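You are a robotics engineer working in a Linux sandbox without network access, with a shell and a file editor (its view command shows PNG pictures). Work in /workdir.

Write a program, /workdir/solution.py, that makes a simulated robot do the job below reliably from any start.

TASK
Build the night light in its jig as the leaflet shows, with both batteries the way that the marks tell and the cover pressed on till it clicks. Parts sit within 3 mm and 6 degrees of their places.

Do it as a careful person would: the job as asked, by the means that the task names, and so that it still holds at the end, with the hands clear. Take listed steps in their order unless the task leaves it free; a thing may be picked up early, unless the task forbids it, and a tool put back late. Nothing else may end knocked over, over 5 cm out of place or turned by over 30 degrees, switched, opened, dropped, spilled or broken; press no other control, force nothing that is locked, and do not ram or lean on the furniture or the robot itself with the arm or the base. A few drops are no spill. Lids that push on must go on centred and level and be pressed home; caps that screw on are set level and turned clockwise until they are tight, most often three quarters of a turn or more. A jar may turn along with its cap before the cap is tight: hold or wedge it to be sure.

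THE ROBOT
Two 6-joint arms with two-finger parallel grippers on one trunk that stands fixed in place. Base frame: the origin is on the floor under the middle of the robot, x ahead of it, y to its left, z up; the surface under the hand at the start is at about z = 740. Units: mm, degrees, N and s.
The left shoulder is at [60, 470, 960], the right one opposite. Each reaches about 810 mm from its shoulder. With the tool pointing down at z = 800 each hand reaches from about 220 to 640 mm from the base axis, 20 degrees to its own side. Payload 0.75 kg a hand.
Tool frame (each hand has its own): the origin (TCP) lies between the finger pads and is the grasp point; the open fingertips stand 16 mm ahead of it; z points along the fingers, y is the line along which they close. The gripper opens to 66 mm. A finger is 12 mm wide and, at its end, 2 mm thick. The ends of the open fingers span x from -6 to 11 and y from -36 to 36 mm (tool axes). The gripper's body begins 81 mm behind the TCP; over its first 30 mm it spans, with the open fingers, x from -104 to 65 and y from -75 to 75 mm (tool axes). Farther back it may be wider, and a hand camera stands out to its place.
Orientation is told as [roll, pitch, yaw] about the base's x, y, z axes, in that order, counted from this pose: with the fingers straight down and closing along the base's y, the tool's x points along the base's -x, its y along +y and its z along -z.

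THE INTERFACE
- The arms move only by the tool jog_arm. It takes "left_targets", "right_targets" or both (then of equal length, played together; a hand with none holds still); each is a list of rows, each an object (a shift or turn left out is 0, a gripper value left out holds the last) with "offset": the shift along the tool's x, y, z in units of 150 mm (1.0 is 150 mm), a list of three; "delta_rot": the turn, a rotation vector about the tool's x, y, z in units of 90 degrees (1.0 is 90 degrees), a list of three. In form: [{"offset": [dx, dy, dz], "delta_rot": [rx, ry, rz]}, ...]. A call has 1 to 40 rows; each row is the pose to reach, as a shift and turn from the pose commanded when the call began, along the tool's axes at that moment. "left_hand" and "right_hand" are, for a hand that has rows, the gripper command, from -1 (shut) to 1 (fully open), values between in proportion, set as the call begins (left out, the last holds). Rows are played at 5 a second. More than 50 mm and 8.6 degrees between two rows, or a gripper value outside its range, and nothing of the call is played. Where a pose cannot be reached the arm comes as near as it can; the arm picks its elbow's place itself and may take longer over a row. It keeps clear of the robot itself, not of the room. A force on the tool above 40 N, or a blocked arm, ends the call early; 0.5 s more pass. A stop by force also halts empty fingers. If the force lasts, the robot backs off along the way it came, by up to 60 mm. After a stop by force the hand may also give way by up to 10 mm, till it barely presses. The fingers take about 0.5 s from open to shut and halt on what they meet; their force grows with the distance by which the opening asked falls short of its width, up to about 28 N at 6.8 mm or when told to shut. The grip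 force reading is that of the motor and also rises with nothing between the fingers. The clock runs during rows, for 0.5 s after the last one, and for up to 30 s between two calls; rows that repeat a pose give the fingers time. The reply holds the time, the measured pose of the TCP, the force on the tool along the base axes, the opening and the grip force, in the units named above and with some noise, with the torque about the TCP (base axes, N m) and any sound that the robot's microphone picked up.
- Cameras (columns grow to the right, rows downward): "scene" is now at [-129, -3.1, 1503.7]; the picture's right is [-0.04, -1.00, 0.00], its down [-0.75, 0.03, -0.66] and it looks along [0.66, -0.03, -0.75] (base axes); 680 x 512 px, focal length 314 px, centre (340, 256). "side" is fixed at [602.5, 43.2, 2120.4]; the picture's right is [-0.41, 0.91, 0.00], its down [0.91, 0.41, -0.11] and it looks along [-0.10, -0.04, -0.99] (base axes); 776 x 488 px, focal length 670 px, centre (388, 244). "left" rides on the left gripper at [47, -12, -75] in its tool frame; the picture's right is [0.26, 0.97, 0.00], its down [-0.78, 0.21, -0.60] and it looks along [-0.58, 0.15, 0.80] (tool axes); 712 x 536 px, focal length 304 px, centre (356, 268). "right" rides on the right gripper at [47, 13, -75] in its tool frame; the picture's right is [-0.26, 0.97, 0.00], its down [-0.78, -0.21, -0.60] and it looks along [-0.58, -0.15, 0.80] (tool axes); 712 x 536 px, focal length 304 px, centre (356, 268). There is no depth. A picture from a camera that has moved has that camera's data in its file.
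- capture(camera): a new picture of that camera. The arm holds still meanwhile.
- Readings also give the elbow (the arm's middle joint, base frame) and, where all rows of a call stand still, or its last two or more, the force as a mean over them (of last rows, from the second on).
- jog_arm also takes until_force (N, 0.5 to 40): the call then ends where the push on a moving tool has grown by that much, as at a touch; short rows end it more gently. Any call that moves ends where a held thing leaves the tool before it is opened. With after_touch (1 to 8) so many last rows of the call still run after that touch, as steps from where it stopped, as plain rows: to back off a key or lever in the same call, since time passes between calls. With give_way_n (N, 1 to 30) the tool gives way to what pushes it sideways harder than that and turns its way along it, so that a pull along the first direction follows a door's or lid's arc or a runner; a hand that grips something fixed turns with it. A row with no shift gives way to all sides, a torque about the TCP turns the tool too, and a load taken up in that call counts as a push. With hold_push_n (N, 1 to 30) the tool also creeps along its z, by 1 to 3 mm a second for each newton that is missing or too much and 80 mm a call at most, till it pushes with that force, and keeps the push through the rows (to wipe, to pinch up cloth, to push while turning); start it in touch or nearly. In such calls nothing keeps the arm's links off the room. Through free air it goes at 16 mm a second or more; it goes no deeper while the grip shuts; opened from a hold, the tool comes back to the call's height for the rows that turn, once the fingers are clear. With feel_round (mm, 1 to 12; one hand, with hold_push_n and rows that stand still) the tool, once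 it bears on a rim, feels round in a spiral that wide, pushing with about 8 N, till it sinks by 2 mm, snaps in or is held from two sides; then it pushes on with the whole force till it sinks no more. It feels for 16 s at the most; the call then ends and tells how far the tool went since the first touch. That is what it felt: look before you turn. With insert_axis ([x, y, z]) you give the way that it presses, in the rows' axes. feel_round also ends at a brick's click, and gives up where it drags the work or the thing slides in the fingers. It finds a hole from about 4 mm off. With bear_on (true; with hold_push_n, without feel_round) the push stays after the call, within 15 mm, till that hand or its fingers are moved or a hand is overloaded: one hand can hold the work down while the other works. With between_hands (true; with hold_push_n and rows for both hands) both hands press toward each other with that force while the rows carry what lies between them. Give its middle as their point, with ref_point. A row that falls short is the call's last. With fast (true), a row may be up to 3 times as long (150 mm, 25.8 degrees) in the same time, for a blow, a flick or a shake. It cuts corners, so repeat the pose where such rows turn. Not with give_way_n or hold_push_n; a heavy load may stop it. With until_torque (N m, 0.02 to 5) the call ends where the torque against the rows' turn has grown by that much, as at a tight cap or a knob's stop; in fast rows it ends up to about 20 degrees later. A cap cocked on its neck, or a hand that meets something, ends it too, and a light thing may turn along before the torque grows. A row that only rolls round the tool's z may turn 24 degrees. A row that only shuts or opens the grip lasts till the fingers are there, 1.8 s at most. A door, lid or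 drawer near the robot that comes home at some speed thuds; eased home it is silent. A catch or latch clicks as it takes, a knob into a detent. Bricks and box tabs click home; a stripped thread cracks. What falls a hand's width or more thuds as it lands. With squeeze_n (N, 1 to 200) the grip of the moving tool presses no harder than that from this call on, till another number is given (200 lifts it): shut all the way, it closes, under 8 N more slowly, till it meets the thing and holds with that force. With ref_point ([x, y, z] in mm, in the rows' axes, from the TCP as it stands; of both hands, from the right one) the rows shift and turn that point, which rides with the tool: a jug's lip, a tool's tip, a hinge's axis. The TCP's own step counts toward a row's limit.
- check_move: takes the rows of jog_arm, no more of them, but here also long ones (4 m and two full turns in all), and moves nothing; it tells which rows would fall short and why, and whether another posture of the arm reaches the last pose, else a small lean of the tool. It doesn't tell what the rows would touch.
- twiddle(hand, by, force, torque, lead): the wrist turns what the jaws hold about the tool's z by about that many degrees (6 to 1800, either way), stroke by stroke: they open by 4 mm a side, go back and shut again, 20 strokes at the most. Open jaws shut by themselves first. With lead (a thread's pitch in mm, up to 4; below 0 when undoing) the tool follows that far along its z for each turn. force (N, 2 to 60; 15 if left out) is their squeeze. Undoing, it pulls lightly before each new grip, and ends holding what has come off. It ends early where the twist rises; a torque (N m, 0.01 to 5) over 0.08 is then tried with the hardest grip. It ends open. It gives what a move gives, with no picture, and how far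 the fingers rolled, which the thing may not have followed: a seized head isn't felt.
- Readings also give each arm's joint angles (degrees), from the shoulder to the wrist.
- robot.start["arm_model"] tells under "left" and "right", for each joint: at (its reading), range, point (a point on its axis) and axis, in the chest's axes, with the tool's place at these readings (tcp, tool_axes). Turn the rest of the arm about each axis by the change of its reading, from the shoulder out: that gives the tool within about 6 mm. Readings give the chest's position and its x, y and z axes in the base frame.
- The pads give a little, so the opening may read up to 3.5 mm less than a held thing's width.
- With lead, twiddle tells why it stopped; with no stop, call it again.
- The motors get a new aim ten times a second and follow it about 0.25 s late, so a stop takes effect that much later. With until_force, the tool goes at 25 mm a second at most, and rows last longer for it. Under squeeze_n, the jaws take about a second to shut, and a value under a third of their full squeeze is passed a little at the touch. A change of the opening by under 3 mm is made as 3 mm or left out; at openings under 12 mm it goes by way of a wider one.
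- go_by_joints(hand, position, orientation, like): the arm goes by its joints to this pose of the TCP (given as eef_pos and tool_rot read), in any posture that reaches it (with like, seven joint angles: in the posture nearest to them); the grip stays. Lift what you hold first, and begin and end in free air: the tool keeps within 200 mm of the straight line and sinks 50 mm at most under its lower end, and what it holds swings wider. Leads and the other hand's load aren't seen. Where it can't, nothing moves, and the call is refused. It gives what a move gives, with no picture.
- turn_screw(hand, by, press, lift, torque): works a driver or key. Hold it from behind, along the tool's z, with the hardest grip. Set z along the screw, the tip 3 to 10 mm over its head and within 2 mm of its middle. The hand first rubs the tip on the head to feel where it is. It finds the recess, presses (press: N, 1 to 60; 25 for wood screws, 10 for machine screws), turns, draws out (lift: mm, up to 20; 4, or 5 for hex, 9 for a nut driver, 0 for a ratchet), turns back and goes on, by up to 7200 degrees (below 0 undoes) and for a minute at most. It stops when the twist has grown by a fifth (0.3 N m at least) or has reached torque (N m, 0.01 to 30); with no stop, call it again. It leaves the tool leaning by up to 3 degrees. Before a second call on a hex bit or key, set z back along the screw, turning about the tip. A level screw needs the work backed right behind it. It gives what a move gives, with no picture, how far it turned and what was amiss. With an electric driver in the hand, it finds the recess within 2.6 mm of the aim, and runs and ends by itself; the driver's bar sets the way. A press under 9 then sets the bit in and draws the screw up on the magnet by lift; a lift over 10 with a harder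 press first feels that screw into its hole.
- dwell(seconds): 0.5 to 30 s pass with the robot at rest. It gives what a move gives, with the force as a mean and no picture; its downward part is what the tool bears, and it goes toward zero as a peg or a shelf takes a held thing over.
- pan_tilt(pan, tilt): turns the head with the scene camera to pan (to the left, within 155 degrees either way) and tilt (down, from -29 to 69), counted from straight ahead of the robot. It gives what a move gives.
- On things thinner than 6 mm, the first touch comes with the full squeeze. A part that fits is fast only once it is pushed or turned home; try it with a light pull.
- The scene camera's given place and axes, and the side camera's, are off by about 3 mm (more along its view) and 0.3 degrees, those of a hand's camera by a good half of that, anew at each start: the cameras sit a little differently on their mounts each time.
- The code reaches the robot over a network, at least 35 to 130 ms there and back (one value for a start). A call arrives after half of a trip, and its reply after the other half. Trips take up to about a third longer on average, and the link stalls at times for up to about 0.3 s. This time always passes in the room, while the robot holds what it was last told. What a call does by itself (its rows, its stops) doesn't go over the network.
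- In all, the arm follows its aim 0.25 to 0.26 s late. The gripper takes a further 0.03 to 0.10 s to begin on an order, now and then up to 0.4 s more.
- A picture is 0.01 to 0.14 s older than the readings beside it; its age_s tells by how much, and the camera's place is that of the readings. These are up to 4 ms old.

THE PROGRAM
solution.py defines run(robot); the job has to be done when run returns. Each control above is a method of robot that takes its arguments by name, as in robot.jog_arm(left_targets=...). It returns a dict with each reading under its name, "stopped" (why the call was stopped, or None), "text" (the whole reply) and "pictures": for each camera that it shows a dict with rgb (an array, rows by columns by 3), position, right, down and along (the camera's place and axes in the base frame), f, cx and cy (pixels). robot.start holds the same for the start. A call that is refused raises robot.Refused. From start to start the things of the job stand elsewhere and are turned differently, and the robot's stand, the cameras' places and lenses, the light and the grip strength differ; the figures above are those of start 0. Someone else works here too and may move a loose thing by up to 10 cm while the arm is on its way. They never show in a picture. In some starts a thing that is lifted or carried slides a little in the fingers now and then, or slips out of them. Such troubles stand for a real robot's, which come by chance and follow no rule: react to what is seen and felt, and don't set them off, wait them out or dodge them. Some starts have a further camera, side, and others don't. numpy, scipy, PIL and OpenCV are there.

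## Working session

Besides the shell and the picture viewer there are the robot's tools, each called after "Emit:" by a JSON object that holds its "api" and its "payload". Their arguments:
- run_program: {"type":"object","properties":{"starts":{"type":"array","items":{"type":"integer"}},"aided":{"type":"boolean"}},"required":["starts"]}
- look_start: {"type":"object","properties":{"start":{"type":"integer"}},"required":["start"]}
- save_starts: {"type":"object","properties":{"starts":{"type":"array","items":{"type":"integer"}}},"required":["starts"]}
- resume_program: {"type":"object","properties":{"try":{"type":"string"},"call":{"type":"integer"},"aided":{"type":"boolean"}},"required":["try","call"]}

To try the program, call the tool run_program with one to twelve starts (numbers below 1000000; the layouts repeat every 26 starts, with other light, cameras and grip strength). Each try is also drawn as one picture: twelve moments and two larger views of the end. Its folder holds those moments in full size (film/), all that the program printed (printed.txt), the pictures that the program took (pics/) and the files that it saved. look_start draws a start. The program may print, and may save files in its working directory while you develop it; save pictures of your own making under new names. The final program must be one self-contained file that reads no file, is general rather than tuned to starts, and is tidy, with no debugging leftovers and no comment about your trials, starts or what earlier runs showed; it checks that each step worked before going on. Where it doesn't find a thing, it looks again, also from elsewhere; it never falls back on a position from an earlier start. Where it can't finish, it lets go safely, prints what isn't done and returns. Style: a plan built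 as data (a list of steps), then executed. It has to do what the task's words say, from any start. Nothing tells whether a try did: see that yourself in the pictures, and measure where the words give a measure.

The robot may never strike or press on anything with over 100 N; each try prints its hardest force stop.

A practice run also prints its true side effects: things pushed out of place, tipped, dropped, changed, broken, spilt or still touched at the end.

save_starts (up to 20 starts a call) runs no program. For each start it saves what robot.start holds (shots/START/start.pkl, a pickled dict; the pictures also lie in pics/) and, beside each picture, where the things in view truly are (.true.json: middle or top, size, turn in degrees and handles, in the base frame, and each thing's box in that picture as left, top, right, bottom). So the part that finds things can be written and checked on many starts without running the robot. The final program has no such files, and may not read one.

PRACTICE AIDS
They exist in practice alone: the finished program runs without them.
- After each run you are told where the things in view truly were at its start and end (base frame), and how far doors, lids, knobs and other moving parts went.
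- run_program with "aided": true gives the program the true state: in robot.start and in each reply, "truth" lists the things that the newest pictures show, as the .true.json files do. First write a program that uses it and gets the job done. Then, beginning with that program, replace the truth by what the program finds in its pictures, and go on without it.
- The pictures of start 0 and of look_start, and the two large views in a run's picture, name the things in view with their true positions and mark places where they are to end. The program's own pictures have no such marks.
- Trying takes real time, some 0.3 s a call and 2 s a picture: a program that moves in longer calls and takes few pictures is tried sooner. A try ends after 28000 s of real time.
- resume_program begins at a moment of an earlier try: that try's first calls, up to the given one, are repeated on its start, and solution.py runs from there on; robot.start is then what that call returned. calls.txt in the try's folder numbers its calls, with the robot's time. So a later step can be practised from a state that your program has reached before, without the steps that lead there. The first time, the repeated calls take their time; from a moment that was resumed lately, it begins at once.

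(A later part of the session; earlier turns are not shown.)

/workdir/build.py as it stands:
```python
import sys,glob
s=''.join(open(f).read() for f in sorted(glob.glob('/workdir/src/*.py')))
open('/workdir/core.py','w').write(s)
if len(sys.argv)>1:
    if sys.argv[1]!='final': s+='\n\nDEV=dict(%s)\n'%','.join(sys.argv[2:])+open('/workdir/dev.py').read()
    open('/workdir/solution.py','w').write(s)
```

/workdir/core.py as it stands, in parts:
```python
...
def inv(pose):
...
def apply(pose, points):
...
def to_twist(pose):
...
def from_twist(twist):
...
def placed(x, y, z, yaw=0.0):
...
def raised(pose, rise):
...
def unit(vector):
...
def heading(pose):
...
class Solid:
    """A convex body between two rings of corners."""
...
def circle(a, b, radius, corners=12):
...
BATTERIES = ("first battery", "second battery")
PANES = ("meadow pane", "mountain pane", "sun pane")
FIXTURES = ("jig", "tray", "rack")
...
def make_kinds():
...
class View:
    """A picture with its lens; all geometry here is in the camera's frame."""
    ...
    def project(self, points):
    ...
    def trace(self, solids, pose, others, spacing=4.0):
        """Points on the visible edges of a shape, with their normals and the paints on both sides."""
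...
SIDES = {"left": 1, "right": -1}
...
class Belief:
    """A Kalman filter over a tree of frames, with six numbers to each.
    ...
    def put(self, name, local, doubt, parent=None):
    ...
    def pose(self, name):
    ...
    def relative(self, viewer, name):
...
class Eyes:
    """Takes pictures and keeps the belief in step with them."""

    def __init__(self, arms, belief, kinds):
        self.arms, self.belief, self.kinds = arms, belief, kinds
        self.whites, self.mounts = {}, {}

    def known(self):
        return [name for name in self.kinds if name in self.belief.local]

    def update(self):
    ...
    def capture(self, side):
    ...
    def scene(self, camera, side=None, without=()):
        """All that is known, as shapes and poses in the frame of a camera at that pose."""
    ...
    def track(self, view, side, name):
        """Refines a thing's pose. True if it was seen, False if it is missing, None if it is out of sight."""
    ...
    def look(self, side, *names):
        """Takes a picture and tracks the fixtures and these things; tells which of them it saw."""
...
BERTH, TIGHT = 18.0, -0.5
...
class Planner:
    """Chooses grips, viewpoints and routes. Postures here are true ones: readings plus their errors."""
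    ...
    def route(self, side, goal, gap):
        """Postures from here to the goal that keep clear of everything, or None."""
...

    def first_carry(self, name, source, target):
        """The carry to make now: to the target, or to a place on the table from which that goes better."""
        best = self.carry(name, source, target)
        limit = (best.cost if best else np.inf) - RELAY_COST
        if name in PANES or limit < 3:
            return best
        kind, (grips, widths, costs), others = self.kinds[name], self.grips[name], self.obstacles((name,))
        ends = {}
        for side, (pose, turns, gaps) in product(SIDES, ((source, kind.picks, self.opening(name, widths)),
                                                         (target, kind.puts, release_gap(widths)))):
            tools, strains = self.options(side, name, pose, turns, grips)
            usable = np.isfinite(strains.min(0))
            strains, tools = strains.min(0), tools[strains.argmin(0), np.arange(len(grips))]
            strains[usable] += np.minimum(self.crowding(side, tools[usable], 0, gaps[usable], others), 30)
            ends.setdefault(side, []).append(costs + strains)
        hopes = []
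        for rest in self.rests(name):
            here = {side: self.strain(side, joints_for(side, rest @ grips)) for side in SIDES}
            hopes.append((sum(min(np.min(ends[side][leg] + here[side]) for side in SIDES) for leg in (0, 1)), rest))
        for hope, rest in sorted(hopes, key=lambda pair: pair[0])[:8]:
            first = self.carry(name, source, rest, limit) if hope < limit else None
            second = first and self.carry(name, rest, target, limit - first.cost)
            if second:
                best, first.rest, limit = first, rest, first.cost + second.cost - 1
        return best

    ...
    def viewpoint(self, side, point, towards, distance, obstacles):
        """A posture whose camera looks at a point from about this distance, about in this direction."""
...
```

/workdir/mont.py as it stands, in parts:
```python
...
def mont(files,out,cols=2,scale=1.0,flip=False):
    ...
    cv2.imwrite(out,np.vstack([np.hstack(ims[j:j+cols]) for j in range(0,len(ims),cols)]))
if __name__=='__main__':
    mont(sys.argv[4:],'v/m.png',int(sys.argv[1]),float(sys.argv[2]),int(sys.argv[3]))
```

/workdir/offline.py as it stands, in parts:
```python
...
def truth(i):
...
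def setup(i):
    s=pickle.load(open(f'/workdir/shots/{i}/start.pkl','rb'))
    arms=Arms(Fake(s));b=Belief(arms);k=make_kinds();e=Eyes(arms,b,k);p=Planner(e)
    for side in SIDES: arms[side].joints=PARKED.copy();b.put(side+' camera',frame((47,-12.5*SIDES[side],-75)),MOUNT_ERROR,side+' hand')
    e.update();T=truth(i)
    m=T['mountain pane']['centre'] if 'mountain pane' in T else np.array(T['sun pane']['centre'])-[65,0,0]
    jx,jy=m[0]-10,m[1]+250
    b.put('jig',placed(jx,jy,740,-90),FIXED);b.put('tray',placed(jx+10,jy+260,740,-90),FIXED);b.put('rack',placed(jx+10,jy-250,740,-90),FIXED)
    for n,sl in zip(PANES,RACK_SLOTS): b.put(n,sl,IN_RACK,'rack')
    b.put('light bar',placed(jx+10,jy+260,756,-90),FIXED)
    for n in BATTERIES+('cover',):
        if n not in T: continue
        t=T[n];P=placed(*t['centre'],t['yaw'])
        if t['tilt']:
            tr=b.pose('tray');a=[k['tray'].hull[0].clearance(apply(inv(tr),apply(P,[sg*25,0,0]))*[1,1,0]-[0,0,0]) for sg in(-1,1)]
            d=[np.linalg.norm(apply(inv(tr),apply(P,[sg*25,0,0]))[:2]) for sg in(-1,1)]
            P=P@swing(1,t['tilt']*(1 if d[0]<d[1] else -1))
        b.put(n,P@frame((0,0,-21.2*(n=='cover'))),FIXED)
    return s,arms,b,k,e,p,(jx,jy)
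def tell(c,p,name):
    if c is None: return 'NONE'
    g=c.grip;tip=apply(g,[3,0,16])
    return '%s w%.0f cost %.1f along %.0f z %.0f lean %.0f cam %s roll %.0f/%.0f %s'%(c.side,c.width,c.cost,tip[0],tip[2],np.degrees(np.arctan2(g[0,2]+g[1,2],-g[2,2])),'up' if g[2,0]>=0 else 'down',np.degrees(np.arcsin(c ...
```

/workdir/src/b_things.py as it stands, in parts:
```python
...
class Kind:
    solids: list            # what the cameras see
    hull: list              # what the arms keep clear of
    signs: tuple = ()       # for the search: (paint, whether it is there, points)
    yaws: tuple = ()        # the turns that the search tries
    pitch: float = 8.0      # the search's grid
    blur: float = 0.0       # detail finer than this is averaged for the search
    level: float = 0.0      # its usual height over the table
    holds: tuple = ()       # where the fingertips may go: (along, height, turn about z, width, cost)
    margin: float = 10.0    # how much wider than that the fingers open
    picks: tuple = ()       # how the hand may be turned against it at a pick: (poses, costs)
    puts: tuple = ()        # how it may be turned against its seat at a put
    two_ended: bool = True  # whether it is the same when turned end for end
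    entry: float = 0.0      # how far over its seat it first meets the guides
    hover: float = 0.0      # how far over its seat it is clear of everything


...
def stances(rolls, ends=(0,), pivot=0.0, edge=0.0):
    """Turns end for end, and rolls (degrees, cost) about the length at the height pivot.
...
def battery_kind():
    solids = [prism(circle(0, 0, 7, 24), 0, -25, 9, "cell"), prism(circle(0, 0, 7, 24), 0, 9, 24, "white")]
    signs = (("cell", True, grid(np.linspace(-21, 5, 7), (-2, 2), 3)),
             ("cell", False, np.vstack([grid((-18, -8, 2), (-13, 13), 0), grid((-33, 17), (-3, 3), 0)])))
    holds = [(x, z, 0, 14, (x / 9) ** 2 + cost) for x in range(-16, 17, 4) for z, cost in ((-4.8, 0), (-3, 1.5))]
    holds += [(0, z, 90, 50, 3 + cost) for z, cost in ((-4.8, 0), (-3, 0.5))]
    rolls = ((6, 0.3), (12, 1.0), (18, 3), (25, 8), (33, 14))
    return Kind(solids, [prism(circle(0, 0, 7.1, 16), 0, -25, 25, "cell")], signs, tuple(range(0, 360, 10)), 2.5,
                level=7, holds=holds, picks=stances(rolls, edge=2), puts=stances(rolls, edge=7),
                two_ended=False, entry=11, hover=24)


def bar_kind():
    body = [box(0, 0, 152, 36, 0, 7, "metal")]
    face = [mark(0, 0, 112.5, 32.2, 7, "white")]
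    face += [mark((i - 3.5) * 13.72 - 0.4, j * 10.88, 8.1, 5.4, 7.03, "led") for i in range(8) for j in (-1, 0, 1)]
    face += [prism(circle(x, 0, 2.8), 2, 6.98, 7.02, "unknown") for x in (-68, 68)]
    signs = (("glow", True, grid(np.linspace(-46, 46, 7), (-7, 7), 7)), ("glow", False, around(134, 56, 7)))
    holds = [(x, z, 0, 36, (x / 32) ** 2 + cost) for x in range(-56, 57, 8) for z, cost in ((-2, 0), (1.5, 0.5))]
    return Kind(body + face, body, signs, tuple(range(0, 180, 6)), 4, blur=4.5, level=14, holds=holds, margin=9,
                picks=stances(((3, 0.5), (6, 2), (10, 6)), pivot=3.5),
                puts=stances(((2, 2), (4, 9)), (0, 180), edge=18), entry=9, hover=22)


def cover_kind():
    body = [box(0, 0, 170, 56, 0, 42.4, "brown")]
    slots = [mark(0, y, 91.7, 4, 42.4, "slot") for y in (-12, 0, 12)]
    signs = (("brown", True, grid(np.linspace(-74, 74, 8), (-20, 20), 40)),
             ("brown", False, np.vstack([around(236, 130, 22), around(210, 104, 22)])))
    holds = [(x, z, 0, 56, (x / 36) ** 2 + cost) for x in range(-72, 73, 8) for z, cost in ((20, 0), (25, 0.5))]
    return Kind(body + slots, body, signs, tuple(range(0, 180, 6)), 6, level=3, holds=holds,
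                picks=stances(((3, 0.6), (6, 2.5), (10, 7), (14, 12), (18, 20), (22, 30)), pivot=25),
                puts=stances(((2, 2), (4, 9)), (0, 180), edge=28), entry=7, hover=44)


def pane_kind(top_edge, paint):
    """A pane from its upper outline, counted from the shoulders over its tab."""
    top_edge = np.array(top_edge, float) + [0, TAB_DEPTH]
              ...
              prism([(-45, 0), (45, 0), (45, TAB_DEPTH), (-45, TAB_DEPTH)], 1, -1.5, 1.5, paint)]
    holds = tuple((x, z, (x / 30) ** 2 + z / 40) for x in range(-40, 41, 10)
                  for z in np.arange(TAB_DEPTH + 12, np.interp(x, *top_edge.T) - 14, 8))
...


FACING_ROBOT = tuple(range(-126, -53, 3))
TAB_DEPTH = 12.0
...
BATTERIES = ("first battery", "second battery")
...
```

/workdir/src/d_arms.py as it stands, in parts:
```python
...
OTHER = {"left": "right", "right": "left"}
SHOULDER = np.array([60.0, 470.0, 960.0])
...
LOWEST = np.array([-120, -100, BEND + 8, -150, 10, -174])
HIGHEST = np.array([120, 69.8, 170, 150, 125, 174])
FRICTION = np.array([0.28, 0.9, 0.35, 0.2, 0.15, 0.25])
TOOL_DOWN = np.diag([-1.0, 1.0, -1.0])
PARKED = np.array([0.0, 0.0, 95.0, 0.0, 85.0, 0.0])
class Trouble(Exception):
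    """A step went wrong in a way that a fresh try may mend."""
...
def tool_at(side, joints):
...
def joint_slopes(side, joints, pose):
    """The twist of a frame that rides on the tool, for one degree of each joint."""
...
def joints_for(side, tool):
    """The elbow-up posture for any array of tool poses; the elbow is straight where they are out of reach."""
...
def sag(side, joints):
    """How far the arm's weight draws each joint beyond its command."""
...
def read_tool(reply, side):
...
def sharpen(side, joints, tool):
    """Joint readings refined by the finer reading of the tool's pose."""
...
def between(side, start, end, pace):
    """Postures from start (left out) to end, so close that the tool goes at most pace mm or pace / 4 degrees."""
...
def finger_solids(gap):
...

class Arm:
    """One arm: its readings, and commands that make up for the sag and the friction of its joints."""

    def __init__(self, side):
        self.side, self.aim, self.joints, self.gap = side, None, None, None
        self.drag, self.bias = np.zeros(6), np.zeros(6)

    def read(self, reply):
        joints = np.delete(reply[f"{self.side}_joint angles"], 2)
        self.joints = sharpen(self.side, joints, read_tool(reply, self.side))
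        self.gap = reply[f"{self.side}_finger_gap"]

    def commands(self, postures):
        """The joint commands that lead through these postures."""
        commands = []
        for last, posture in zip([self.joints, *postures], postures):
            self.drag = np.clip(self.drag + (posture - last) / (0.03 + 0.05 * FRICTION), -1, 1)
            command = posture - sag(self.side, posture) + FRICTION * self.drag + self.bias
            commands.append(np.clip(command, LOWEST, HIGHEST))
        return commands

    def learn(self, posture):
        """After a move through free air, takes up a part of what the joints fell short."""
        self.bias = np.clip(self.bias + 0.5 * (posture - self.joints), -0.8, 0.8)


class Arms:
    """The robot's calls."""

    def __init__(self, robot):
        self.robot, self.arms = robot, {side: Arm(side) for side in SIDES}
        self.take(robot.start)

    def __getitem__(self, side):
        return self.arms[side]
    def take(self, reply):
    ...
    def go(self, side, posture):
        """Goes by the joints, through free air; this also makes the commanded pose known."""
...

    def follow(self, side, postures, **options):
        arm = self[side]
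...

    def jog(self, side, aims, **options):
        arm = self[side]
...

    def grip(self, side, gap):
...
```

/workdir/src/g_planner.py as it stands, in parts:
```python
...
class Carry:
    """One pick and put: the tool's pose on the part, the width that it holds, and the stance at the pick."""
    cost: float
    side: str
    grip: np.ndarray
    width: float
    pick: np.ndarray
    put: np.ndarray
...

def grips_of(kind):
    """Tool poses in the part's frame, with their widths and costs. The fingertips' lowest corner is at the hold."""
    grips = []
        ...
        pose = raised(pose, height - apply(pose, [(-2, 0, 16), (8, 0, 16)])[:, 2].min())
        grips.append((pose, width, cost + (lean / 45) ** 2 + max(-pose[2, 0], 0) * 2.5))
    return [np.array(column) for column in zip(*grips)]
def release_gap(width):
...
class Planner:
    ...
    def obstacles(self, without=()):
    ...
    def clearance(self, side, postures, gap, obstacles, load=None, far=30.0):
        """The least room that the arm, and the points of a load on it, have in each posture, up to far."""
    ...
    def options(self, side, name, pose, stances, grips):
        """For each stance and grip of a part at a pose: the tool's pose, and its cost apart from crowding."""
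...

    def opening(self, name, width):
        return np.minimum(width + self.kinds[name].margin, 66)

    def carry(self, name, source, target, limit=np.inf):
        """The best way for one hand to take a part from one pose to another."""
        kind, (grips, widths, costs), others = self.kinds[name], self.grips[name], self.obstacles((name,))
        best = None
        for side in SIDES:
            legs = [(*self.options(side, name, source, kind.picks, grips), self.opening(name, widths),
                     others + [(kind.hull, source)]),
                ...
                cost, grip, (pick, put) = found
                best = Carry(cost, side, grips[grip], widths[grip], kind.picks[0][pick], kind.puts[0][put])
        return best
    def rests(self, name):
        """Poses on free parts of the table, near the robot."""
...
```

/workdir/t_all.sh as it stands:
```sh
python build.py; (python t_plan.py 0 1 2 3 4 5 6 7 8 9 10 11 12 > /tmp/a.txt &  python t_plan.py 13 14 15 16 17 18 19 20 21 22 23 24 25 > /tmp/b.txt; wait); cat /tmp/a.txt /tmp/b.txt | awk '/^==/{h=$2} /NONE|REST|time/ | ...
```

```bash
cd /workdir && python - <<'E'
p='src/b_things.py';s=open(p).read()
a=s.index('    holds = tuple((x, z, (x / 30)');b=s.index('FACING_ROBOT = ')
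s=s[:a]+'''    holds = [(x, z, 0, 3, (x / 30) ** 2 + z / 40) for x in range(-50, 51, 10)
             for z in np.arange(TAB_DEPTH + 12, np.interp(x, *top_edge.T) - 14, 10)]
    return Kind(solids, solids, holds=holds, margin=17, picks=stances(((2, 0.5), (4, 2), (6, 8)), pivot=6),
                puts=stances(((2, 2), (4, 8))), two_ended=False, entry=TAB_DEPTH, hover=TAB_DEPTH + 12)


'''+s[b:]
open(p,'w').write(s)
E
bash t_all.sh
```

```text
1 light ba [550. 160. 756.] -90 left w36 cost 1.6 along 0 z 2 lean 6 cam up roll 0/0 REST [340. 0.] -90 -> right w36 cost 1.8 along 7 z 3 lean -12 cam up roll 0/0 
1 cover [ 643. -108. 739.8] 98 right w56 cost 20.2 along -62 z 27 lean 30 cam down roll -14/0 
2 first ba [532. 146. 747.] 170 left w14 cost 2.9 along 10 z -2 lean -36 cam up roll 0/0 REST [340. 120.] -90 -> right w14 cost 1.4 along -2 z -2 lean -30 cam up roll 0/0 
2 cover [654. 302. 747.8] -111 left w56 cost 9.5 along 22 z 22 lean -30 cam up roll 10/0 
3 first ba [423. 218. 752.] -3 left w14 cost 0.3 along -1 z -4 lean -12 cam up roll 0/0 REST [340. 0.] 150 -> right w14 cost 0.9 along -1 z -3 lean -18 cam up roll 0/0 
3 light ba [550. 160. 756.] -90 left w36 cost 1.6 along 0 z 2 lean 6 cam up roll 0/0 REST [340. 0.] -90 -> right w36 cost 1.8 along 7 z 3 lean -12 cam up roll 0/0 
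3 cover [677. 275.5 744.1] -27 left w56 cost 1.7 along -6 z 22 lean 30 cam down roll 0/0 REST [ 340. -120.] -90 -> right w56 cost 0.1 along -7 z 21 lean 12 cam up roll 0/0 
4 second b [681. 96. 747.] 64 NONE
5 light ba [550. 160. 756.] -90 left w36 cost 1.6 along 0 z 2 lean 6 cam up roll 0/0 REST [340. 0.] -90 -> right w36 cost 1.8 along 7 z 3 lean -12 cam up roll 0/0 
5 cover [709.8 208.9 744.9] 144 left w56 cost 1.3 along 14 z 23 lean -36 cam up roll 0/0 REST [340. 120.] -90 -> right w56 cost 0.3 along -2 z 22 lean -24 cam up roll 0/0 
6 light ba [600. 260. 756.] -90 left w36 cost 10.4 along -53 z 5 lean 48 cam up roll 3/0 
6 cover [670. 260. 747.8] -90 left w56 cost 13.5 along -70 z 28 lean 36 cam up roll 6/2 
6 sun pane [ 665. -250. 745.7] -90 right w3 cost 12.6 along 47 z 88 lean -54 cam up roll 4/0 
7 light ba [550. 160. 756.] -90 left w36 cost 1.6 along 0 z 2 lean 6 cam up roll 0/0 REST [340. -60.] -90 -> right w36 cost 1.8 along -7 z 3 lean 12 cam up roll 0/0 
7 cover [387.3 91.4 744.9] -25 left w56 cost 0.0 along 0 z 20 lean 0 cam up roll 0/0 REST [340. 0.] -90 -> right w56 cost 0.1 along 7 z 21 lean -12 cam up roll 0/0 
8 first ba [412. 53. 747.] 42 left w14 cost 0.6 along 0 z -5 lean 0 cam up roll 0/0 REST [340. 0.] -60 -> right w14 cost 5.3 along -2 z -0 lean -36 cam up roll 0/18 
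8 light ba [600. 210. 756.] -90 left w36 cost 1.8 along -7 z 3 lean 12 cam up roll 0/0 REST [400. 0.] 0 -> right w36 cost 6.1 along -37 z 5 lean 42 cam down roll 0/0 
8 cover [470.5 220.7 746.1] -81 left w56 cost 0.0 along 0 z 20 lean 0 cam up roll 0/0 REST [400. 60.] -60 -> right w56 cost 4.2 along 37 z 23 lean -42 cam down roll 0/0 
8 sun pane [ 665. -300. 745.7] -90 right w3 cost 8.8 along 27 z 88 lean -48 cam up roll 4/0 
9 second b [449. -38. 747.] 36 right w14 cost 0.8 along 0 z -5 lean 0 cam up roll 0/0 REST [ 340. -180.] 90 -> right w14 cost 1.4 along -2 z -2 lean -30 cam up roll 0/0 
11 first ba [385. 226. 747.] -47 NONE
11 second b [487. -14. 747.] 94 right w14 cost 15.3 along 7 z -2 lean -12 cam up roll -25/12 
12 first ba [572. 321. 747.] -75 left w14 cost 0.6 along 0 z -5 lean 0 cam up roll 0/0 REST [340. 0.] -60 -> right w14 cost 0.8 along -2 z -3 lean -24 cam up roll 0/0 
12 light ba [550. 160. 756.] -90 left w36 cost 1.6 along 0 z 2 lean 6 cam up roll 0/0 REST [340. 0.] -90 -> right w36 cost 1.8 along 7 z 3 lean -12 cam up roll 0/0 
12 cover [649. 140. 747.8] -109 left w56 cost 33.4 along -24 z 25 lean 0 cam up roll 22/0 REST [340. -60.] -90 -> right w56 cost 0.1 along 7 z 21 lean -12 cam up roll 0/0 
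14 second b [662. 211. 755.] -12 left w14 cost 1.9 along 2 z -3 lean 24 cam down roll 0/0 REST [ 340. -120.] -60 -> right w14 cost 5.1 along -3 z 0 lean -42 cam up roll 0/12 
14 light ba [600. 210. 756.] -90 left w36 cost 1.8 along -7 z 3 lean 12 cam up roll 0/0 REST [400. 0.] 0 -> right w36 cost 6.1 along -37 z 5 lean 42 cam down roll 0/0 
14 cover [454.6 209.1 744.9] 73 right w56 cost 7.3 along -70 z 23 lean 36 cam down roll 0/0 
14 sun pane [ 665. -300. 745.7] -90 right w3 cost 8.8 along 27 z 88 lean -48 cam up roll 4/0 
15 second b [491. 163. 755.] -173 left w14 cost 0.6 along 0 z -5 lean 0 cam up roll 0/0 REST [400. 120.] -150 -> right w14 cost 5.2 along -3 z 0 lean -42 cam up roll 0/12 
15 light ba [600. 210. 756.] -90 left w36 cost 2.8 along -15 z 3 lean 18 cam down roll 0/0 REST [ 340. -120.] -60 -> right w36 cost 6.1 along 37 z 5 lean -42 cam down roll 0/0 
15 sun pane [ 665. -300. 745.7] -90 right w3 cost 8.8 along 27 z 88 lean -48 cam up roll 4/0 
16 second b [736. 304. 747.] 103 left w50 cost 7.3 along -0 z -2 lean -30 cam down roll -12/6 REST [340. 180.] 120 -> left w14 cost 0.8 along 1 z -3 lean 18 cam up roll 0/0 
17 light ba [550. 160. 756.] -90 left w36 cost 1.6 along 0 z 2 lean 6 cam up roll 0/0 REST [340. 0.] -90 -> right w36 cost 1.8 along 7 z 3 lean -12 cam up roll 0/0 
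17 cover [553. 342. 739.8] 2 left w56 cost 0.0 along 0 z 20 lean 0 cam up roll 0/0 REST [340. 0.] -90 -> right w56 cost 0.1 along 7 z 21 lean -12 cam up roll 0/0 
18 second b [471. 149. 752.] 105 NONE
19 second b [618. 276. 752.] 80 left w14 cost 0.5 along 0 z -5 lean 0 cam up roll 0/0 REST [340. 0.] -60 -> right w14 cost 0.8 along -2 z -3 lean -24 cam up roll 0/0 
19 light ba [550. 160. 756.] -90 left w36 cost 1.6 along 0 z 2 lean 6 cam up roll 0/0 REST [340. 0.] -90 -> right w36 cost 1.8 along 7 z 3 lean -12 cam up roll 0/0 
19 cover [664. 111. 747.8] 116 left w56 cost 1.5 along 13 z 23 lean -42 cam up roll 0/0 REST [340. 120.] -90 -> right w56 cost 0.3 along -2 z 22 lean -24 cam up roll 0/0 
20 light ba [550. 160. 756.] -90 left w36 cost 1.6 along 0 z 2 lean 6 cam up roll 0/0 REST [340. 0.] -90 -> right w36 cost 1.8 along 7 z 3 lean -12 cam up roll 0/0 
22 second b [432. 32. 747.] 121 left w14 cost 0.9 along -0 z -4 lean -6 cam down roll 0/0 REST [340. -60.] 120 -> right w14 cost 1.8 along -2 z -3 lean -24 cam up roll 0/6 
23 first ba [692. 266. 747.] -26 NONE
23 second b [608. 252. 755.] 88 left w14 cost 0.6 along -1 z -4 lean -12 cam up roll 0/0 REST [340. -60.] 90 -> right w14 cost 1.8 along -2 z -3 lean -24 cam up roll 0/6 
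24 second b [656. 128. 747.] -98 NONE
25 first ba [426. 258. 753.] -5 left w14 cost 0.3 along -1 z -4 lean -12 cam up roll 0/0 REST [340. -60.] 90 -> right w14 cost 0.8 along -2 z -3 lean -24 cam up roll 0/0 
25 light ba [550. 160. 756.] -90 left w36 cost 1.6 along 0 z 2 lean 6 cam up roll 0/0 REST [340. 0.] -90 -> right w36 cost 1.8 along 7 z 3 lean -12 cam up roll 0/0 
25 cover [688.1 248.7 744.1] 125 left w56 cost 1.0 along 14 z 23 lean -36 cam up roll 0/0 REST [340. 120.] -90 -> right w56 cost 0.3 along -2 z 22 lean -24 cam up roll 0/0 
```

```bash
cd /workdir && cat > t_dbg.py <<'E'
from offline import *
import sys
i=int(sys.argv[1]);name=sys.argv[2]
s,arms,b,k,e,p,J=setup(i)
kind=k[name];grips,widths,costs=p.grips[name];src=b.pose(name);put=len(sys.argv)>3
if put: src=b.pose('jig')@placed(*map(float,sys.argv[3:6]))
others=p.obstacles((name,));print(i,name,src[:3,3],src[:3,0]*100,'rests',len(list(p.rests(name))))
names=['room']+[n for n in e.known() if n!=name]+['self']
for side in SIDES:
    S=kind.puts if put else kind.picks
    tools,c=p.options(side,name,src,S,grips)
    for w in np.unique(widths):
      for j in range(len(S[0])):
        ok=np.flatnonzero(np.isfinite(c[j])&(widths==w))
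        if not len(ok): continue
        gap=release_gap(w) if put else p.opening(name,w)
        r=np.array([p.clearance(side,joints_for(side,tools[j,ok]),gap,[o]) for o in others+[(kind.hull,src)]*(not put)])
        m=np.min(r,0);bst=np.argmax(m)
        print('  ',len(ok),(m>TIGHT).sum(),'%.1f'%m[bst],names[r[:,bst].argmin()],tell(Carry(c[j,ok[bst]],side,grips[ok[bst]],w,S[0][j],S[0][j]),p,name))
E
python t_dbg.py 4 'second battery'; python t_dbg.py 11 'first battery' | head -4;python t_dbg.py 18 'second battery'| head -4;python t_dbg.py 23 'first battery'| head -14;python t_dbg.py 24 'second battery'; python - <<'E'
from offline import *
for i in (11,18,23):
  print(i,{n:(t['centre'],t['yaw'],t['tilt']) for n,t in truth(i).items() if 'pane' not in n})
E
```

```text
4 second battery [681.  96. 747.] [43.8 89.9  0. ] rests 116
   2 0 -6.8 light bar left w50 cost 6.5 along -0 z 0 lean -42 cam up roll 0/0 
   2 0 -6.7 light bar left w50 cost 6.6 along -0 z -0 lean -36 cam up roll -6/-6 
   2 0 -6.5 light bar left w50 cost 6.8 along -0 z 1 lean -48 cam up roll 6/6 
   2 0 -6.8 light bar left w50 cost 7.2 along -0 z -0 lean -30 cam up roll -12/-12 
   1 0 -8.1 light bar left w50 cost 7.7 along -0 z -1 lean -54 cam up roll 12/12 
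   2 0 -6.9 light bar left w50 cost 9.2 along -0 z -1 lean -24 cam up roll -18/-18 
   1 0 -8.0 light bar left w50 cost 9.8 along -0 z -0 lean -60 cam up roll 18/18 
   3 0 -3.5 cover left w50 cost 11.9 along -0 z -1 lean -18 cam down roll -25/-25 
   3 0 -7.5 cover left w50 cost 13.3 along -0 z 2 lean -72 cam up roll 25/25 
   4 0 -6.3 cover left w50 cost 17.6 along -0 z -2 lean -12 cam down roll -33/-33 
11 first battery [385. 226. 747.] [ 64.1 -68.7 -34.2] rests 88
   4 0 -39.8 room left w50 cost 4.3 along -0 z -0 lean -72 cam up roll -18/-18 
   8 0 -19.7 room left w50 cost 8.1 along -0 z 2 lean -72 cam up roll -25/-25 
   14 0 -19.1 room left w50 cost 14.0 along -0 z -0 lean -72 cam up roll -33/-33 
18 second battery [471. 149. 752.] [-17.   63.4 -75.5] rests 102
   4 0 -35.2 room left w50 cost 5.1 along 0 z -0 lean 72 cam up roll 18/18 
   8 0 -19.9 room left w50 cost 9.2 along 0 z 2 lean 72 cam up roll 25/25 
   14 0 -19.6 room left w50 cost 15.6 along 0 z 2 lean 72 cam up roll 33/33 
23 first battery [692. 266. 747.] [ 47.6 -23.2  84.8] rests 86
24 second battery [656. 128. 747.] [-13.9 -99.    0. ] rests 130
   181 0 -0.8 room left w14 cost 8.6 along -15 z -2 lean 12 cam up roll 25/25 
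   312 0 -2.1 room left w14 cost 15.1 along 0 z -3 lean 0 cam up roll 33/33 
   26 0 -1.4 tray left w50 cost 0.8 along 0 z 0 lean 42 cam up roll 0/0 
   26 0 -1.4 tray left w50 cost 1.1 along 0 z 1 lean 48 cam up roll -6/-6 
   26 0 -1.5 tray left w50 cost 1.1 along 0 z -0 lean 36 cam up roll 6/6 
   22 0 -1.1 tray left w50 cost 3.5 along 0 z 0 lean 42 cam up roll -12/-12 
   27 0 -1.5 tray left w50 cost 1.8 along 0 z -0 lean 30 cam up roll 12/12 
   18 0 -1.0 tray left w50 cost 5.6 along 0 z 1 lean 48 cam up roll -18/-18 
   27 0 -1.6 tray left w50 cost 3.8 along 0 z -1 lean 24 cam up roll 18/18 
   14 0 -0.8 tray left w50 cost 12.0 along 0 z 1 lean 54 cam up roll -25/-25 
   28 0 -1.6 tray left w50 cost 9.6 along 0 z -1 lean 24 cam down roll 25/25 
   8 0 -0.9 tray left w50 cost 15.6 along 0 z 2 lean 66 cam down roll -33/-33 
   28 0 -1.6 tray left w50 cost 14.4 along 0 z -2 lean 6 cam up roll 33/33 
11 {'light bar': ([550.0, 260.0, 759.0], -90.0, 0), 'first battery': ([385.0, 226.0, 747.0], 133.0, 160), 'second battery': ([487.0, -14.0, 747.0], 94.0, 11), 'cover': ([404.0, 104.0, 766.0], 43.0, 3), 'night light chassis': ([540.0, 0.0, 764.0], -90.0, 0), 'leaflet': ([771.0, -87.0, 873.0], -94.0, 0)}
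18 {'light bar': ([550.0, 260.0, 759.0], -90.0, 0), 'first battery': ([372.0, -8.0, 747.0], 156.0, 0), 'second battery': ([471.0, 149.0, 752.0], -75.0, 131), 'cover': ([705.0, 251.0, 767.0], -15.0, 4), 'night light chassis': ([540.0, 0.0, 764.0], -90.0, 0)}
23 {'light bar': ([550.0, 260.0, 759.0], -90.0, 0), 'first battery': ([692.0, 266.0, 747.0], 154.0, 122), 'second battery': ([608.0, 252.0, 755.0], 88.0, 0), 'cover': ([326.0, 59.0, 761.0], 171.0, 0), 'night light chassis': ([540.0, 0.0, 764.0], -90.0, 0)}
```

```bash
cd /workdir && python - <<'E'
s=open('offline.py').read()
s=s.replace("        if t['tilt']:\n","        if n in BATTERIES: t['tilt']=17*(749<t['centre'][2]<754.5)\n        if t['tilt']:\n")
open('offline.py','w').write(s)

p='src/b_things.py';s=open(p).read()
s=s.replace('''    margin: float = 10.0    # how much wider than that the fingers open
''','''    margins: tuple = ()     # how much wider than that the fingers may open: (mm, cost)
''')
s=s.replace('level=7, holds=holds, picks=stances(rolls, edge=2), puts=stances(rolls, edge=7),\n                two_ended','level=7, holds=holds, margins=((11, 0), (6, 1.5)),\n                picks=stances(rolls, edge=2), puts=stances(rolls, edge=7), two_ended')
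s=s.replace('holds=holds, margin=9,','holds=holds, margins=((11, 0), (6, 1)),').replace('level=3, holds=holds,','level=3, holds=holds, margins=((10, 0),),').replace('margin=17,','margins=((17, 0),),')
open(p,'w').write(s)

p='src/g_planner.py';s=open(p).read()
s=s.replace('''the width that it holds, and the stance at the pick."""''','''the fingers' gap before and in the hold, and the stances."""''')
s=s.replace('''    width: float
    pick''','''    opening: float
    width: float
    pick''')
s=s.replace("with their widths and costs.","with their openings, widths and costs.")
s=s.replace('''        grips.append((pose, width, cost + (lean / 45) ** 2 + max(-pose[2, 0], 0) * 2.5))''','''        cost += (lean / 45) ** 2 + max(-pose[2, 0], 0) * 2.5
        grips += [(pose, width + margin, width, cost + extra) for margin, extra in kind.margins]''')
a=s.index('    def opening(self');b=s.index('    def carry(self')
s=s[:a]+s[b:]
s=s.replace('(grips, widths, costs)','(grips, openings, widths, costs)').replace('self.opening(name, widths)','openings').replace('grips[grip], widths[grip]','grips[grip], openings[grip], widths[grip]')
open(p,'w').write(s)
s=open('t_dbg.py').read()
s=s.replace('grips,widths,costs','grips,openings,widths,costs').replace('p.opening(name,w)','openings[ok]').replace('grips[ok[bst]],w,','grips[ok[bst]],0,w,')
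open('t_dbg.py','w').write(s)
E
bash t_all.sh | grep -E 'NONE|time|cost ([6-9]|[1-9][0-9])\.|w50'
```

```text
1 cover [ 643. -108. 739.8] 98 right w56 cost 20.2 along -62 z 27 lean 30 cam down roll -14/0 
2 first ba [532. 146. 747.] 170 left w50 cost 3.6 along 0 z -3 lean 0 cam up roll 0/0 REST [340. 0.] -60 -> right w14 cost 1.4 along -2 z -2 lean -30 cam up roll 0/0 
2 cover [654. 302. 747.8] -111 left w56 cost 9.5 along 22 z 22 lean -30 cam up roll 10/0 
4 second b [681. 96. 747.] 64 NONE
6 light ba [600. 260. 756.] -90 left w36 cost 10.3 along -53 z 5 lean 48 cam up roll 3/0 
6 cover [670. 260. 747.8] -90 left w56 cost 13.5 along -70 z 28 lean 36 cam up roll 6/2 
6 sun pane [ 665. -250. 745.7] -90 right w3 cost 12.6 along 47 z 88 lean -54 cam up roll 4/0 
8 light ba [600. 210. 756.] -90 left w36 cost 1.8 along -7 z 3 lean 12 cam up roll 0/0 REST [400. 0.] 0 -> right w36 cost 6.1 along -37 z 5 lean 42 cam down roll 0/0 
8 sun pane [ 665. -300. 745.7] -90 right w3 cost 8.8 along 27 z 88 lean -48 cam up roll 4/0 
11 second b [487. -14. 747.] 94 right w50 cost 8.5 along -0 z -2 lean -12 cam up roll -6/0 REST [ 340. -180.] -60 -> right w14 cost 1.4 along -2 z -2 lean -30 cam up roll 0/0 
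12 cover [649. 140. 747.8] -109 left w56 cost 33.4 along -24 z 25 lean 0 cam up roll 22/0 REST [340. -60.] -90 -> right w56 cost 0.1 along 7 z 21 lean -12 cam up roll 0/0 
14 light ba [600. 210. 756.] -90 left w36 cost 1.8 along -7 z 3 lean 12 cam up roll 0/0 REST [400. 0.] 0 -> right w36 cost 6.1 along -37 z 5 lean 42 cam down roll 0/0 
14 cover [454.6 209.1 744.9] 73 right w56 cost 7.3 along -70 z 23 lean 36 cam down roll 0/0 
14 sun pane [ 665. -300. 745.7] -90 right w3 cost 8.8 along 27 z 88 lean -48 cam up roll 4/0 
15 first ba [471. 79. 747.] -175 right w14 cost 7.0 along 2 z -0 lean -36 cam down roll -12/6 
15 light ba [600. 210. 756.] -90 left w36 cost 2.8 along -15 z 3 lean 18 cam down roll 0/0 REST [ 340. -120.] -60 -> right w36 cost 6.1 along 37 z 5 lean -42 cam down roll 0/0 
15 sun pane [ 665. -300. 745.7] -90 right w3 cost 8.8 along 27 z 88 lean -48 cam up roll 4/0 
16 second b [736. 304. 747.] 103 left w50 cost 7.3 along -0 z -2 lean -30 cam down roll -12/6 REST [340. 180.] 120 -> left w14 cost 0.8 along 1 z -3 lean 18 cam up roll 0/0 
24 second b [656. 128. 747.] -98 left w50 cost 10.7 along 0 z -1 lean 30 cam down roll 6/0 REST [340. 120.] 90 -> left w14 cost 1.2 along 2 z -2 lean 36 cam up roll 0/0 
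```

```bash
cd /workdir && python - <<'E'
p='src/d_arms.py';s=open(p).read()
a=s.index('class Arm:');b=s.index('class Arms:')
s=s[:a]+'''class Arm:
    """One arm: its readings, and commands that make up for the sag and the friction of its joints.

    drag tells for each joint which way it went last; bias corrects the friction for both ways.
    """

    def __init__(self, side):
        self.side, self.aim, self.joints, self.gap = side, None, None, None
        self.drag, self.bias = np.zeros(6), np.zeros((2, 6))

    def read(self, reply):
        joints = np.delete(reply[f"{self.side}_joint angles"], 2)
        self.joints = sharpen(self.side, joints, read_tool(reply, self.side))
        self.gap = reply[f"{self.side}_finger_gap"]

    def command(self, posture):
        bias = self.bias.mean(0) + self.drag * (self.bias[1] - self.bias[0]) / 2
        return np.clip(posture - sag(self.side, posture) + FRICTION * self.drag + bias, LOWEST, HIGHEST)

    def commands(self, postures):
        """The joint commands that lead through these postures."""
        commands = []
        for last, posture in zip([self.joints, *postures], postures):
            self.drag = np.clip(self.drag + (posture - last) / (0.03 + 0.05 * FRICTION), -1, 1)
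            commands.append(self.command(posture))
        return commands

    def learn(self, posture, moved):
        """After a move through free air, takes up a part of what these joints fell short."""
        ways = np.array([self.drag < 0, self.drag > 0]) & moved
        self.bias = np.clip(self.bias + ways * LEARNING * (posture - self.joints), -0.4 - FRICTION, 0.4 + FRICTION)


'''+s[b:]
a=s.index('    def follow(self');b=s.index('    def jog(self')
s=s[:a]+'''    def follow(self, side, postures, pace=32):
        arm = self[side]
        commands = arm.commands(postures)
        commands += commands[-1:]
        commands = np.vstack([between(side, a, b, pace) for a, b in zip([joints_for(side, arm.aim), *commands], commands)])
        for first in range(0, len(commands), 40):
            self.jog(side, tool_at(side, commands[first:first + 40]))

    def nudge(self, side, change, learn=True):
        """A small move, in which the joints that have no change keep their commands."""
        arm, moved = self[side], change != 0
        posture, last = arm.joints + change, joints_for(side, arm.aim)
        arm.drag = np.where(moved, np.sign(change), arm.drag)
        command = np.where(moved, arm.command(posture), last)
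        self.jog(side, tool_at(side, np.vstack([between(side, last, command, 14), command])))
        if learn:
            arm.learn(posture, moved)

'''+s[b:]
s=s.replace("TOOL_DOWN = ","LEARNING = np.array([0.7, 0.7, 0.7, 0.4, 0.4, 0.4])\nTOOL_DOWN = ")
open(p,'w').write(s)
E
cat > src/h_hands.py <<'E'


# ---------------------------------------------------------------- moving

SUBSETS = np.array(list(product((False, True), repeat=6)))
STEP_ERROR = np.array([0.02, 0.02, 0.03, 0.13, 0.11, 0.13])
LOOSELY = np.array([1.5, 1.5, 1.5, 1.5, 1.5, 1.5])


class Hands:
    """Moves the hands, and what they hold, to poses in the belief."""

    def __init__(self, planner):
        self.planner, self.eyes, self.arms, self.belief = planner, planner.eyes, planner.arms, planner.belief

    def posture_for(self, side, node, pose):
        """The true posture that brings a frame which rides on the arm to a pose."""
        return joints_for(side, pose @ self.belief.relative(node, side))

    def travel(self, side, posture):
        """Goes through free air, and sends the other arm away if that is in the way."""
        way = self.planner.route(side, posture, self.arms[side].gap)
        if way is None and not self.parked(OTHER[side]):
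            self.park(OTHER[side])
            way = self.planner.route(side, posture, self.arms[side].gap)
        if way is None:
            raise Trouble(f"the {side} arm has no free way")
        self.arms.follow(side, way - self.belief.local[side])
        self.eyes.update()

    def parked(self, side):
        return np.abs(self.arms[side].joints - PARKED).max() < 8

    def park(self, side):
        if not self.parked(side):
            way = self.planner.route(side, PARKED, self.arms[side].gap)
            if way is None:
                self.rise(side, 50)
                way = self.planner.route(side, PARKED, self.arms[side].gap)
            if way is None:
                raise Trouble(f"the {side} arm has no free way back")
            self.arms.follow(side, way - self.belief.local[side])
            self.eyes.update()

    def slide(self, side, node, goal, pace=8.0):
        """Moves a frame along a straight line."""
        start = self.belief.pose(node)
        twist = to_twist(inv(start) @ goal)
        shares = np.linspace(0, 1, int(np.abs(twist * [1, 1, 1, 3, 3, 3]).max() / pace) + 2)[1:]
        postures = self.posture_for(side, node, np.array([start @ from_twist(share * twist) for share in shares]))
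        self.arms.follow(side, postures - self.belief.local[side])
        self.eyes.update()

    def rise(self, side, height, pace=8.0):
        self.slide(side, side, raised(self.belief.pose(side), height), pace)

    def error(self, node, goal):
        return to_twist(inv(self.belief.pose(node)) @ goal)

    def correction(self, side, node, goal, tolerance):
        """The change of the joints that promises the least error; a joint that moves adds an error of its own."""
        slopes = joint_slopes(side, self.planner.posture(side), self.belief.pose(node)) / tolerance[:, None]
        error, arm = self.error(node, goal) / tolerance, self.arms[side]
        best = np.inf, None
        for subset in SUBSETS:
            used = slopes * subset
            change = np.linalg.solve(used.T @ used + np.diag(0.003 * np.sum(slopes ** 2, 0)) * 0.05, used.T @ error)
            doubt = STEP_ERROR + 0.03 * np.abs(change) + 0.1 * FRICTION * (change * arm.drag < 0)
            cost = np.sum((error - used @ change) ** 2) + np.sum((used * doubt) ** 2)
            best = min(best, (cost, change * subset), key=lambda pair: pair[0])
        return best[1]

    def settle(self, side, node, goal, tolerance, rounds=6):
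        """Brings a frame within a tolerance of a pose, by the arm's readings; tells whether it got there."""
        for _ in range(rounds):
            change = self.correction(side, node, goal, tolerance)
            if np.all(np.abs(self.error(node, goal)) < tolerance) or not change.any():
                break
            self.arms.nudge(side, change)
            self.eyes.update()
        return np.all(np.abs(self.error(node, goal)) < tolerance)

    def watch(self, side, point, towards, distance, avoid=()):
        """Takes a hand's camera to where it looks at a point; tells whether there is such a place."""
        posture = self.planner.viewpoint(side, point, towards, distance, self.planner.obstacles() + list(avoid))
        if posture is not None:
            self.travel(side, posture)
        return posture is not None
E
cat > src/i_builder.py <<'E'


# ---------------------------------------------------------------- the job

class Builder:
    def __init__(self, robot):
        self.arms = Arms(robot)
        self.kinds, self.belief = make_kinds(), Belief(self.arms)
        self.eyes = Eyes(self.arms, self.belief, self.kinds)
        self.planner = Planner(self.eyes)
        self.hands = Hands(self.planner)

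    def clear_view(self):
        for side in sorted(SIDES, key=lambda side: -SIDES[side] * tool_at(side, self.arms[side].joints)[1, 3]):
            self.arms.go(side, PARKED)
        self.arms.take(self.arms.robot.pan_tilt(pan=0, tilt=49))

    def survey(self):
        missing = self.eyes.survey(FIXTURES + ("leaflet", "cover", "light bar") + BATTERIES)
        if missing:
            raise Trouble(f"not found: {missing}")

    def calibrate(self, side):
        for gap in (66, 44, 66):
            self.arms.grip(side, gap)
            self.eyes.track(self.eyes.capture(side), side, f"{side} hand")
        jig = self.belief.pose("jig")
        for towards, distance in (((0.5, -0.6 * SIDES[side], -1), 260), ((0.7, -0.2 * SIDES[side], -0.9), 200)):
            self.hands.watch(side, apply(jig, 18 * Z), np.array(towards), distance)
            self.eyes.look(side)
        self.hands.park(side)

    def locate(self, name):
        point = self.belief.pose(name)[:3, 3]
        side = "left" if point[1] > 0 else "right"
        self.hands.watch(side, point, unit((point - SHOULDER * [1, SIDES[side], 1]) * [1, 1, 0]) * 0.3 - Z, 180)
        return self.eyes.look(side, name)[name]


PLAN = [("clear_view",), ("survey",), ("calibrate", "left"), ("calibrate", "right")]
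PLAN += [("locate", name) for name in BATTERIES + ("light bar", "cover") + PANES]


def run(robot):
    builder = Builder(robot)
    for action, *details in PLAN:
        getattr(builder, action)(*details)
E
cat > dev.py <<'E'
import pickle,time,copy,traceback,os
np.set_printoptions(precision=2,suppress=True,linewidth=220)
G=dict(n=0,looks=[],truth=None,calls=[],b=None,pic=0)
class Spy:
    def __init__(s,r): s.r=r;s.start=r.start;s.Refused=r.Refused
    def __getattr__(s,k):
        f=getattr(s.r,k)
        def g(**kw):
            o=f(**kw);G['n']+=1
            if o.get('truth'): G['truth']=o['truth']
            if k=='capture': G['picture']=o['pictures'][kw['camera']];G['pic']+=1
            else:
                head=o['text'].split('t: ')[0].strip().replace('\n',' ')
                G['calls'].append((G['n'],k,{a:b for a,b in kw.items() if 'targets' not in a},{a:b for a,b in o.items() if a!='pictures'}))
                if o.get('stopped') or 'ound' in o['text'] or 'short' in o['text'] or DEV.get('text'): print('   #%d'%G['n'],k,o.get('stopped'),'|',head[:250],'|',[l for l in o['text'].split('\n') if 'ound' in l])
            return o
        return g
def snap(b):
    return dict(belief=copy.deepcopy(b.belief),arms=copy.deepcopy(b.arms.arms),whites=dict(b.eyes.whites),mounts=dict(b.eyes.mounts))
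def true_of(name,pose):
    best=None
    for t in G['truth'] or []:
        if t['name'].split()[-1]==name.split()[-1] and ('pane' not in name or t['name']==name) or (name=='jig' and 'chassis' in t['name']):
            c=apply(pose,[0,0,{'cover':21.2,'light bar':3.5,'meadow pane':30,'mountain pane':49,'sun pane':68,'jig':24}.get(name,0)]);d=c-t['centre']
            if best is None or np.linalg.norm(d)<np.linalg.norm(best[0]): best=d,(heading(pose)-t['yaw']+90)%180-90
    return '' if best is None else 'vs truth %s %.1f'%(np.round(best[0],1),best[1])
def wrap(cls,name,after=None,before=None):
    f=getattr(cls,name)
    def g(self,*a,**k):
        x=before(self,*a,**k) if before else None
        r=f(self,*a,**k)
        if after: after(self,r,x,*a,**k)
        return r
    setattr(cls,name,g)
def on_capture(s,view,x,side):
    G['looks'].append(dict(n=G['n'],side=side,pic=G['picture'],before=snap(G['b']),truth=G['truth'],tracked=[]))
    print(' look %d (#%d) %s'%(len(G['looks'])-1,G['n'],side))
def on_track(s,r,x,view,side,name,*a,**k):
    if r is None: return
    f=G['fit'];G['looks'][-1]['tracked'].append(name);G['looks'][-1]['after']=snap(G['b'])
    if name in FIXTURES and r and not DEV.get('all'): return
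    print('    %s %s share %.2f of %.0f surprise %.1f moved %s'%(name,r,f.share,f.expected,f.surprise,np.round(to_twist(inv(x)@s.belief.relative(side+' camera',name)),1)),true_of(name,s.belief.pose(name)) if name in s.kinds else '')
def on_survey(s,r,x,names,*a):
    G['looks'].append(dict(n=G['n'],side='scene',pic=G['picture'],before=x,after=snap(G['b']),truth=G['truth'],tracked=list(names)))
    print(' look %d survey missing'%(len(G['looks'])-1),r)
    for n in names:
        if n in s.belief.local: P=s.belief.pose(n);print('    ',n,np.round(P[:3,3]),round(heading(P)),true_of(n,P))
def on_nudge(s,r,x,side,change,**k):
    G.setdefault('nudges',[]).append((G['n'],side,x,change,s[side].joints.copy(),joints_for(side,s[side].aim)))
    if DEV.get('nudge'): print('      nudge',change,'->',s[side].joints-x)
wrap(Eyes,'capture',on_capture)
wrap(Eyes,'fit',lambda s,r,*a,**k:G.update(fit=r))
wrap(Eyes,'track',on_track,lambda s,view,side,name,*a,**k:s.belief.relative(side+' camera',name))
wrap(Eyes,'survey',on_survey,lambda *a:snap(G['b']))
wrap(Arms,'nudge',on_nudge,lambda s,side,*a,**k:s[side].joints.copy())
wrap(Hands,'settle',lambda s,r,x,side,node,goal,*a,**k:print('   settle',node,r,'in',G['n']-x,'err',s.error(node,goal)),lambda *a,**k:G['n'])
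wrap(Hands,'travel',lambda s,r,x,side,posture:print('   travel #%d'%G['n'],side,np.round(s.belief.pose(side)[:3,3]),'q',np.round(posture),'short',posture-s.planner.posture(side)))
def tell(c):
    if c is None: return 'NONE'
    g=c.grip;tip=apply(g,[3,0,16])
    return '%s w%.0f/%.0f cost %.1f along %.0f z %.0f lean %.0f cam %s roll %.0f/%.0f %s'%(c.side,c.width,c.opening,c.cost,tip[0],tip[2],np.degrees(np.arctan2(g[0,2]+g[1,2],-g[2,2])),'up' if g[2,0]>=0 else 'down',np.degrees(np.arcsin(c.pick[2,1])),np.degrees(np.arcsin(c.put[2,1])),'' if c.rest is None else 'REST %s %.0f'%(c.rest[:2,3],heading(c.rest)))
wrap(Planner,'first_carry',lambda s,r,x,name,*a:print('   plan',name,tell(r),'(%.0f s)'%(time.time()-x)),lambda *a:time.time())
_init=Builder.__init__
def init(s,robot): G['b']=s;_init(s,robot)
Builder.__init__=init
_Trouble_init=Trouble.__init__
def trouble(s,*a): print('   TROUBLE #%d'%G['n'],*a);_Trouble_init(s,*a)
Trouble.__init__=trouble
if os.path.exists('/workdir/dev_extra.py'): exec(open('/workdir/dev_extra.py').read())
_run=run
def run(robot):
    t0=time.time()
    try: _run(Spy(robot))
    except Exception: print(traceback.format_exc())
    finally:
        b=G['b']
        for side in SIDES: print(side,'offsets',b.belief.local[side],'mount',to_twist(inv(b.eyes.mounts[side])@b.belief.local[side+' camera']) if side in b.eyes.mounts else '')
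        print('calls',G['n'],'pictures',G['pic'],'real %.0f cpu %.0f'%(time.time()-t0,time.process_time()))
        for l in G['looks']:
            l['pic']=dict(l['pic']);l['pic']['rgb']=cv2.imencode('.png',l['pic']['rgb'])[1]
            for k in('before','after'):
                if k in l: l[k]=dict(l[k],belief=l[k]['belief'].__dict__,arms={a:v.__dict__ for a,v in l[k]['arms'].items()})
        pickle.dump({k:G.get(k) for k in('looks','calls','nudges')},open('log.pkl','wb'))
E
cat > ov.py <<'E'
"""python ov.py run look... : overlays"""
import pickle,sys,glob,os
from core import *
from mont import mont
np.set_printoptions(precision=2,suppress=True,linewidth=200)
class Fake: pass
def load(run): return pickle.load(open(glob.glob(f'/workdir/runs/{run}*/log.pkl')[0] if not os.path.exists(f'/workdir/runs/{run}') else f'/workdir/runs/{run}/log.pkl','rb'))
KINDS=make_kinds()
def restore(l,key='before'):
    st=l.get(key) or l['before']
    import copy;st=copy.deepcopy(st)
    arms=Arms.__new__(Arms);arms.arms={}
    for s,d in st['arms'].items(): a=Arm.__new__(Arm);a.__dict__=d;arms.arms[s]=a
    b=Belief.__new__(Belief);b.__dict__=st['belief']
    e=Eyes(arms,b,KINDS);e.whites=st['whites'];e.mounts=st['mounts']
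    pic=dict(l['pic']);pic['rgb']=cv2.imdecode(pic['rgb'],1)
    return e,View(pic,st['whites'].get(l['side'])),pic
def draw(e,view,pic,side,names=None,scale=2,crop=None,size=None,lines=True):
    cam=view.pose if side=='scene' else e.belief.pose(side+' camera')
    im=cv2.resize(np.ascontiguousarray(pic['rgb'][:,:,::-1]),None,fx=scale,fy=scale,interpolation=cv2.INTER_CUBIC)
    for n in (names or e.known()+([side+' hand'] if side!='scene' else []))*lines:
        solids=e.kinds[n].solids if n in e.kinds else finger_solids(round(2*e.arms[side].gap)/2)
        if n=='leaflet': solids=[Solid(solids[0].corners[:4],solids[0].corners[4:],'led')]
        pts,pix,nor,paints,w=view.trace(solids,inv(cam)@e.belief.pose(n),e.scene(cam,side,(n,)),3)
        for p in pix: cv2.circle(im,tuple(np.round(((p+.5)*scale-.5)*8).astype(int)),7,(255,0,255) if n in FIXTURES else (0,0,255),-1,cv2.LINE_AA,3)
    if crop is not None:
        c=view.project(apply(inv(cam),crop))*scale;c=np.clip(c,np.array(size)/2,np.array(im.shape[1::-1])-np.array(size)/2)
        im=cv2.getRectSubPix(im,size,(float(round(c[0])),float(round(c[1]))))
    return im if side=='scene' else np.ascontiguousarray(im[::-1,::-1])
if __name__=='__main__':
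    opts=dict(a.split('=') for a in sys.argv[1:] if '=' in a);ims=[]
    for a in [a for a in sys.argv[1:] if '=' not in a]:
        if not a.isdigit(): L=load(a)['looks'];run=a;continue
        l=L[int(a)];e,view,pic=restore(l,opts.get('key','after'))
        at=opts.get('at');at=l['tracked'][-1] if at=='last' else at and next(n for n in e.known() if at in n)
        im=draw(e,view,pic,l['side'],None,float(opts.get('scale',1)),at and apply(e.belief.pose(at),[0,0,float(opts.get('z',0))]),tuple(map(int,opts.get('size','600x450').split('x'))),opts.get('lines','1')=='1')
        cv2.putText(im,run.split('start')[-1]+':'+a+l['side'][0],(5,20),0,0.6,(255,0,0),2);ims.append(im)
    mont(ims,'v/m.png',int(opts.get('cols',2)))
E
python build.py dev all=1 && python -c "import solution"
```

```text
(no output)
```

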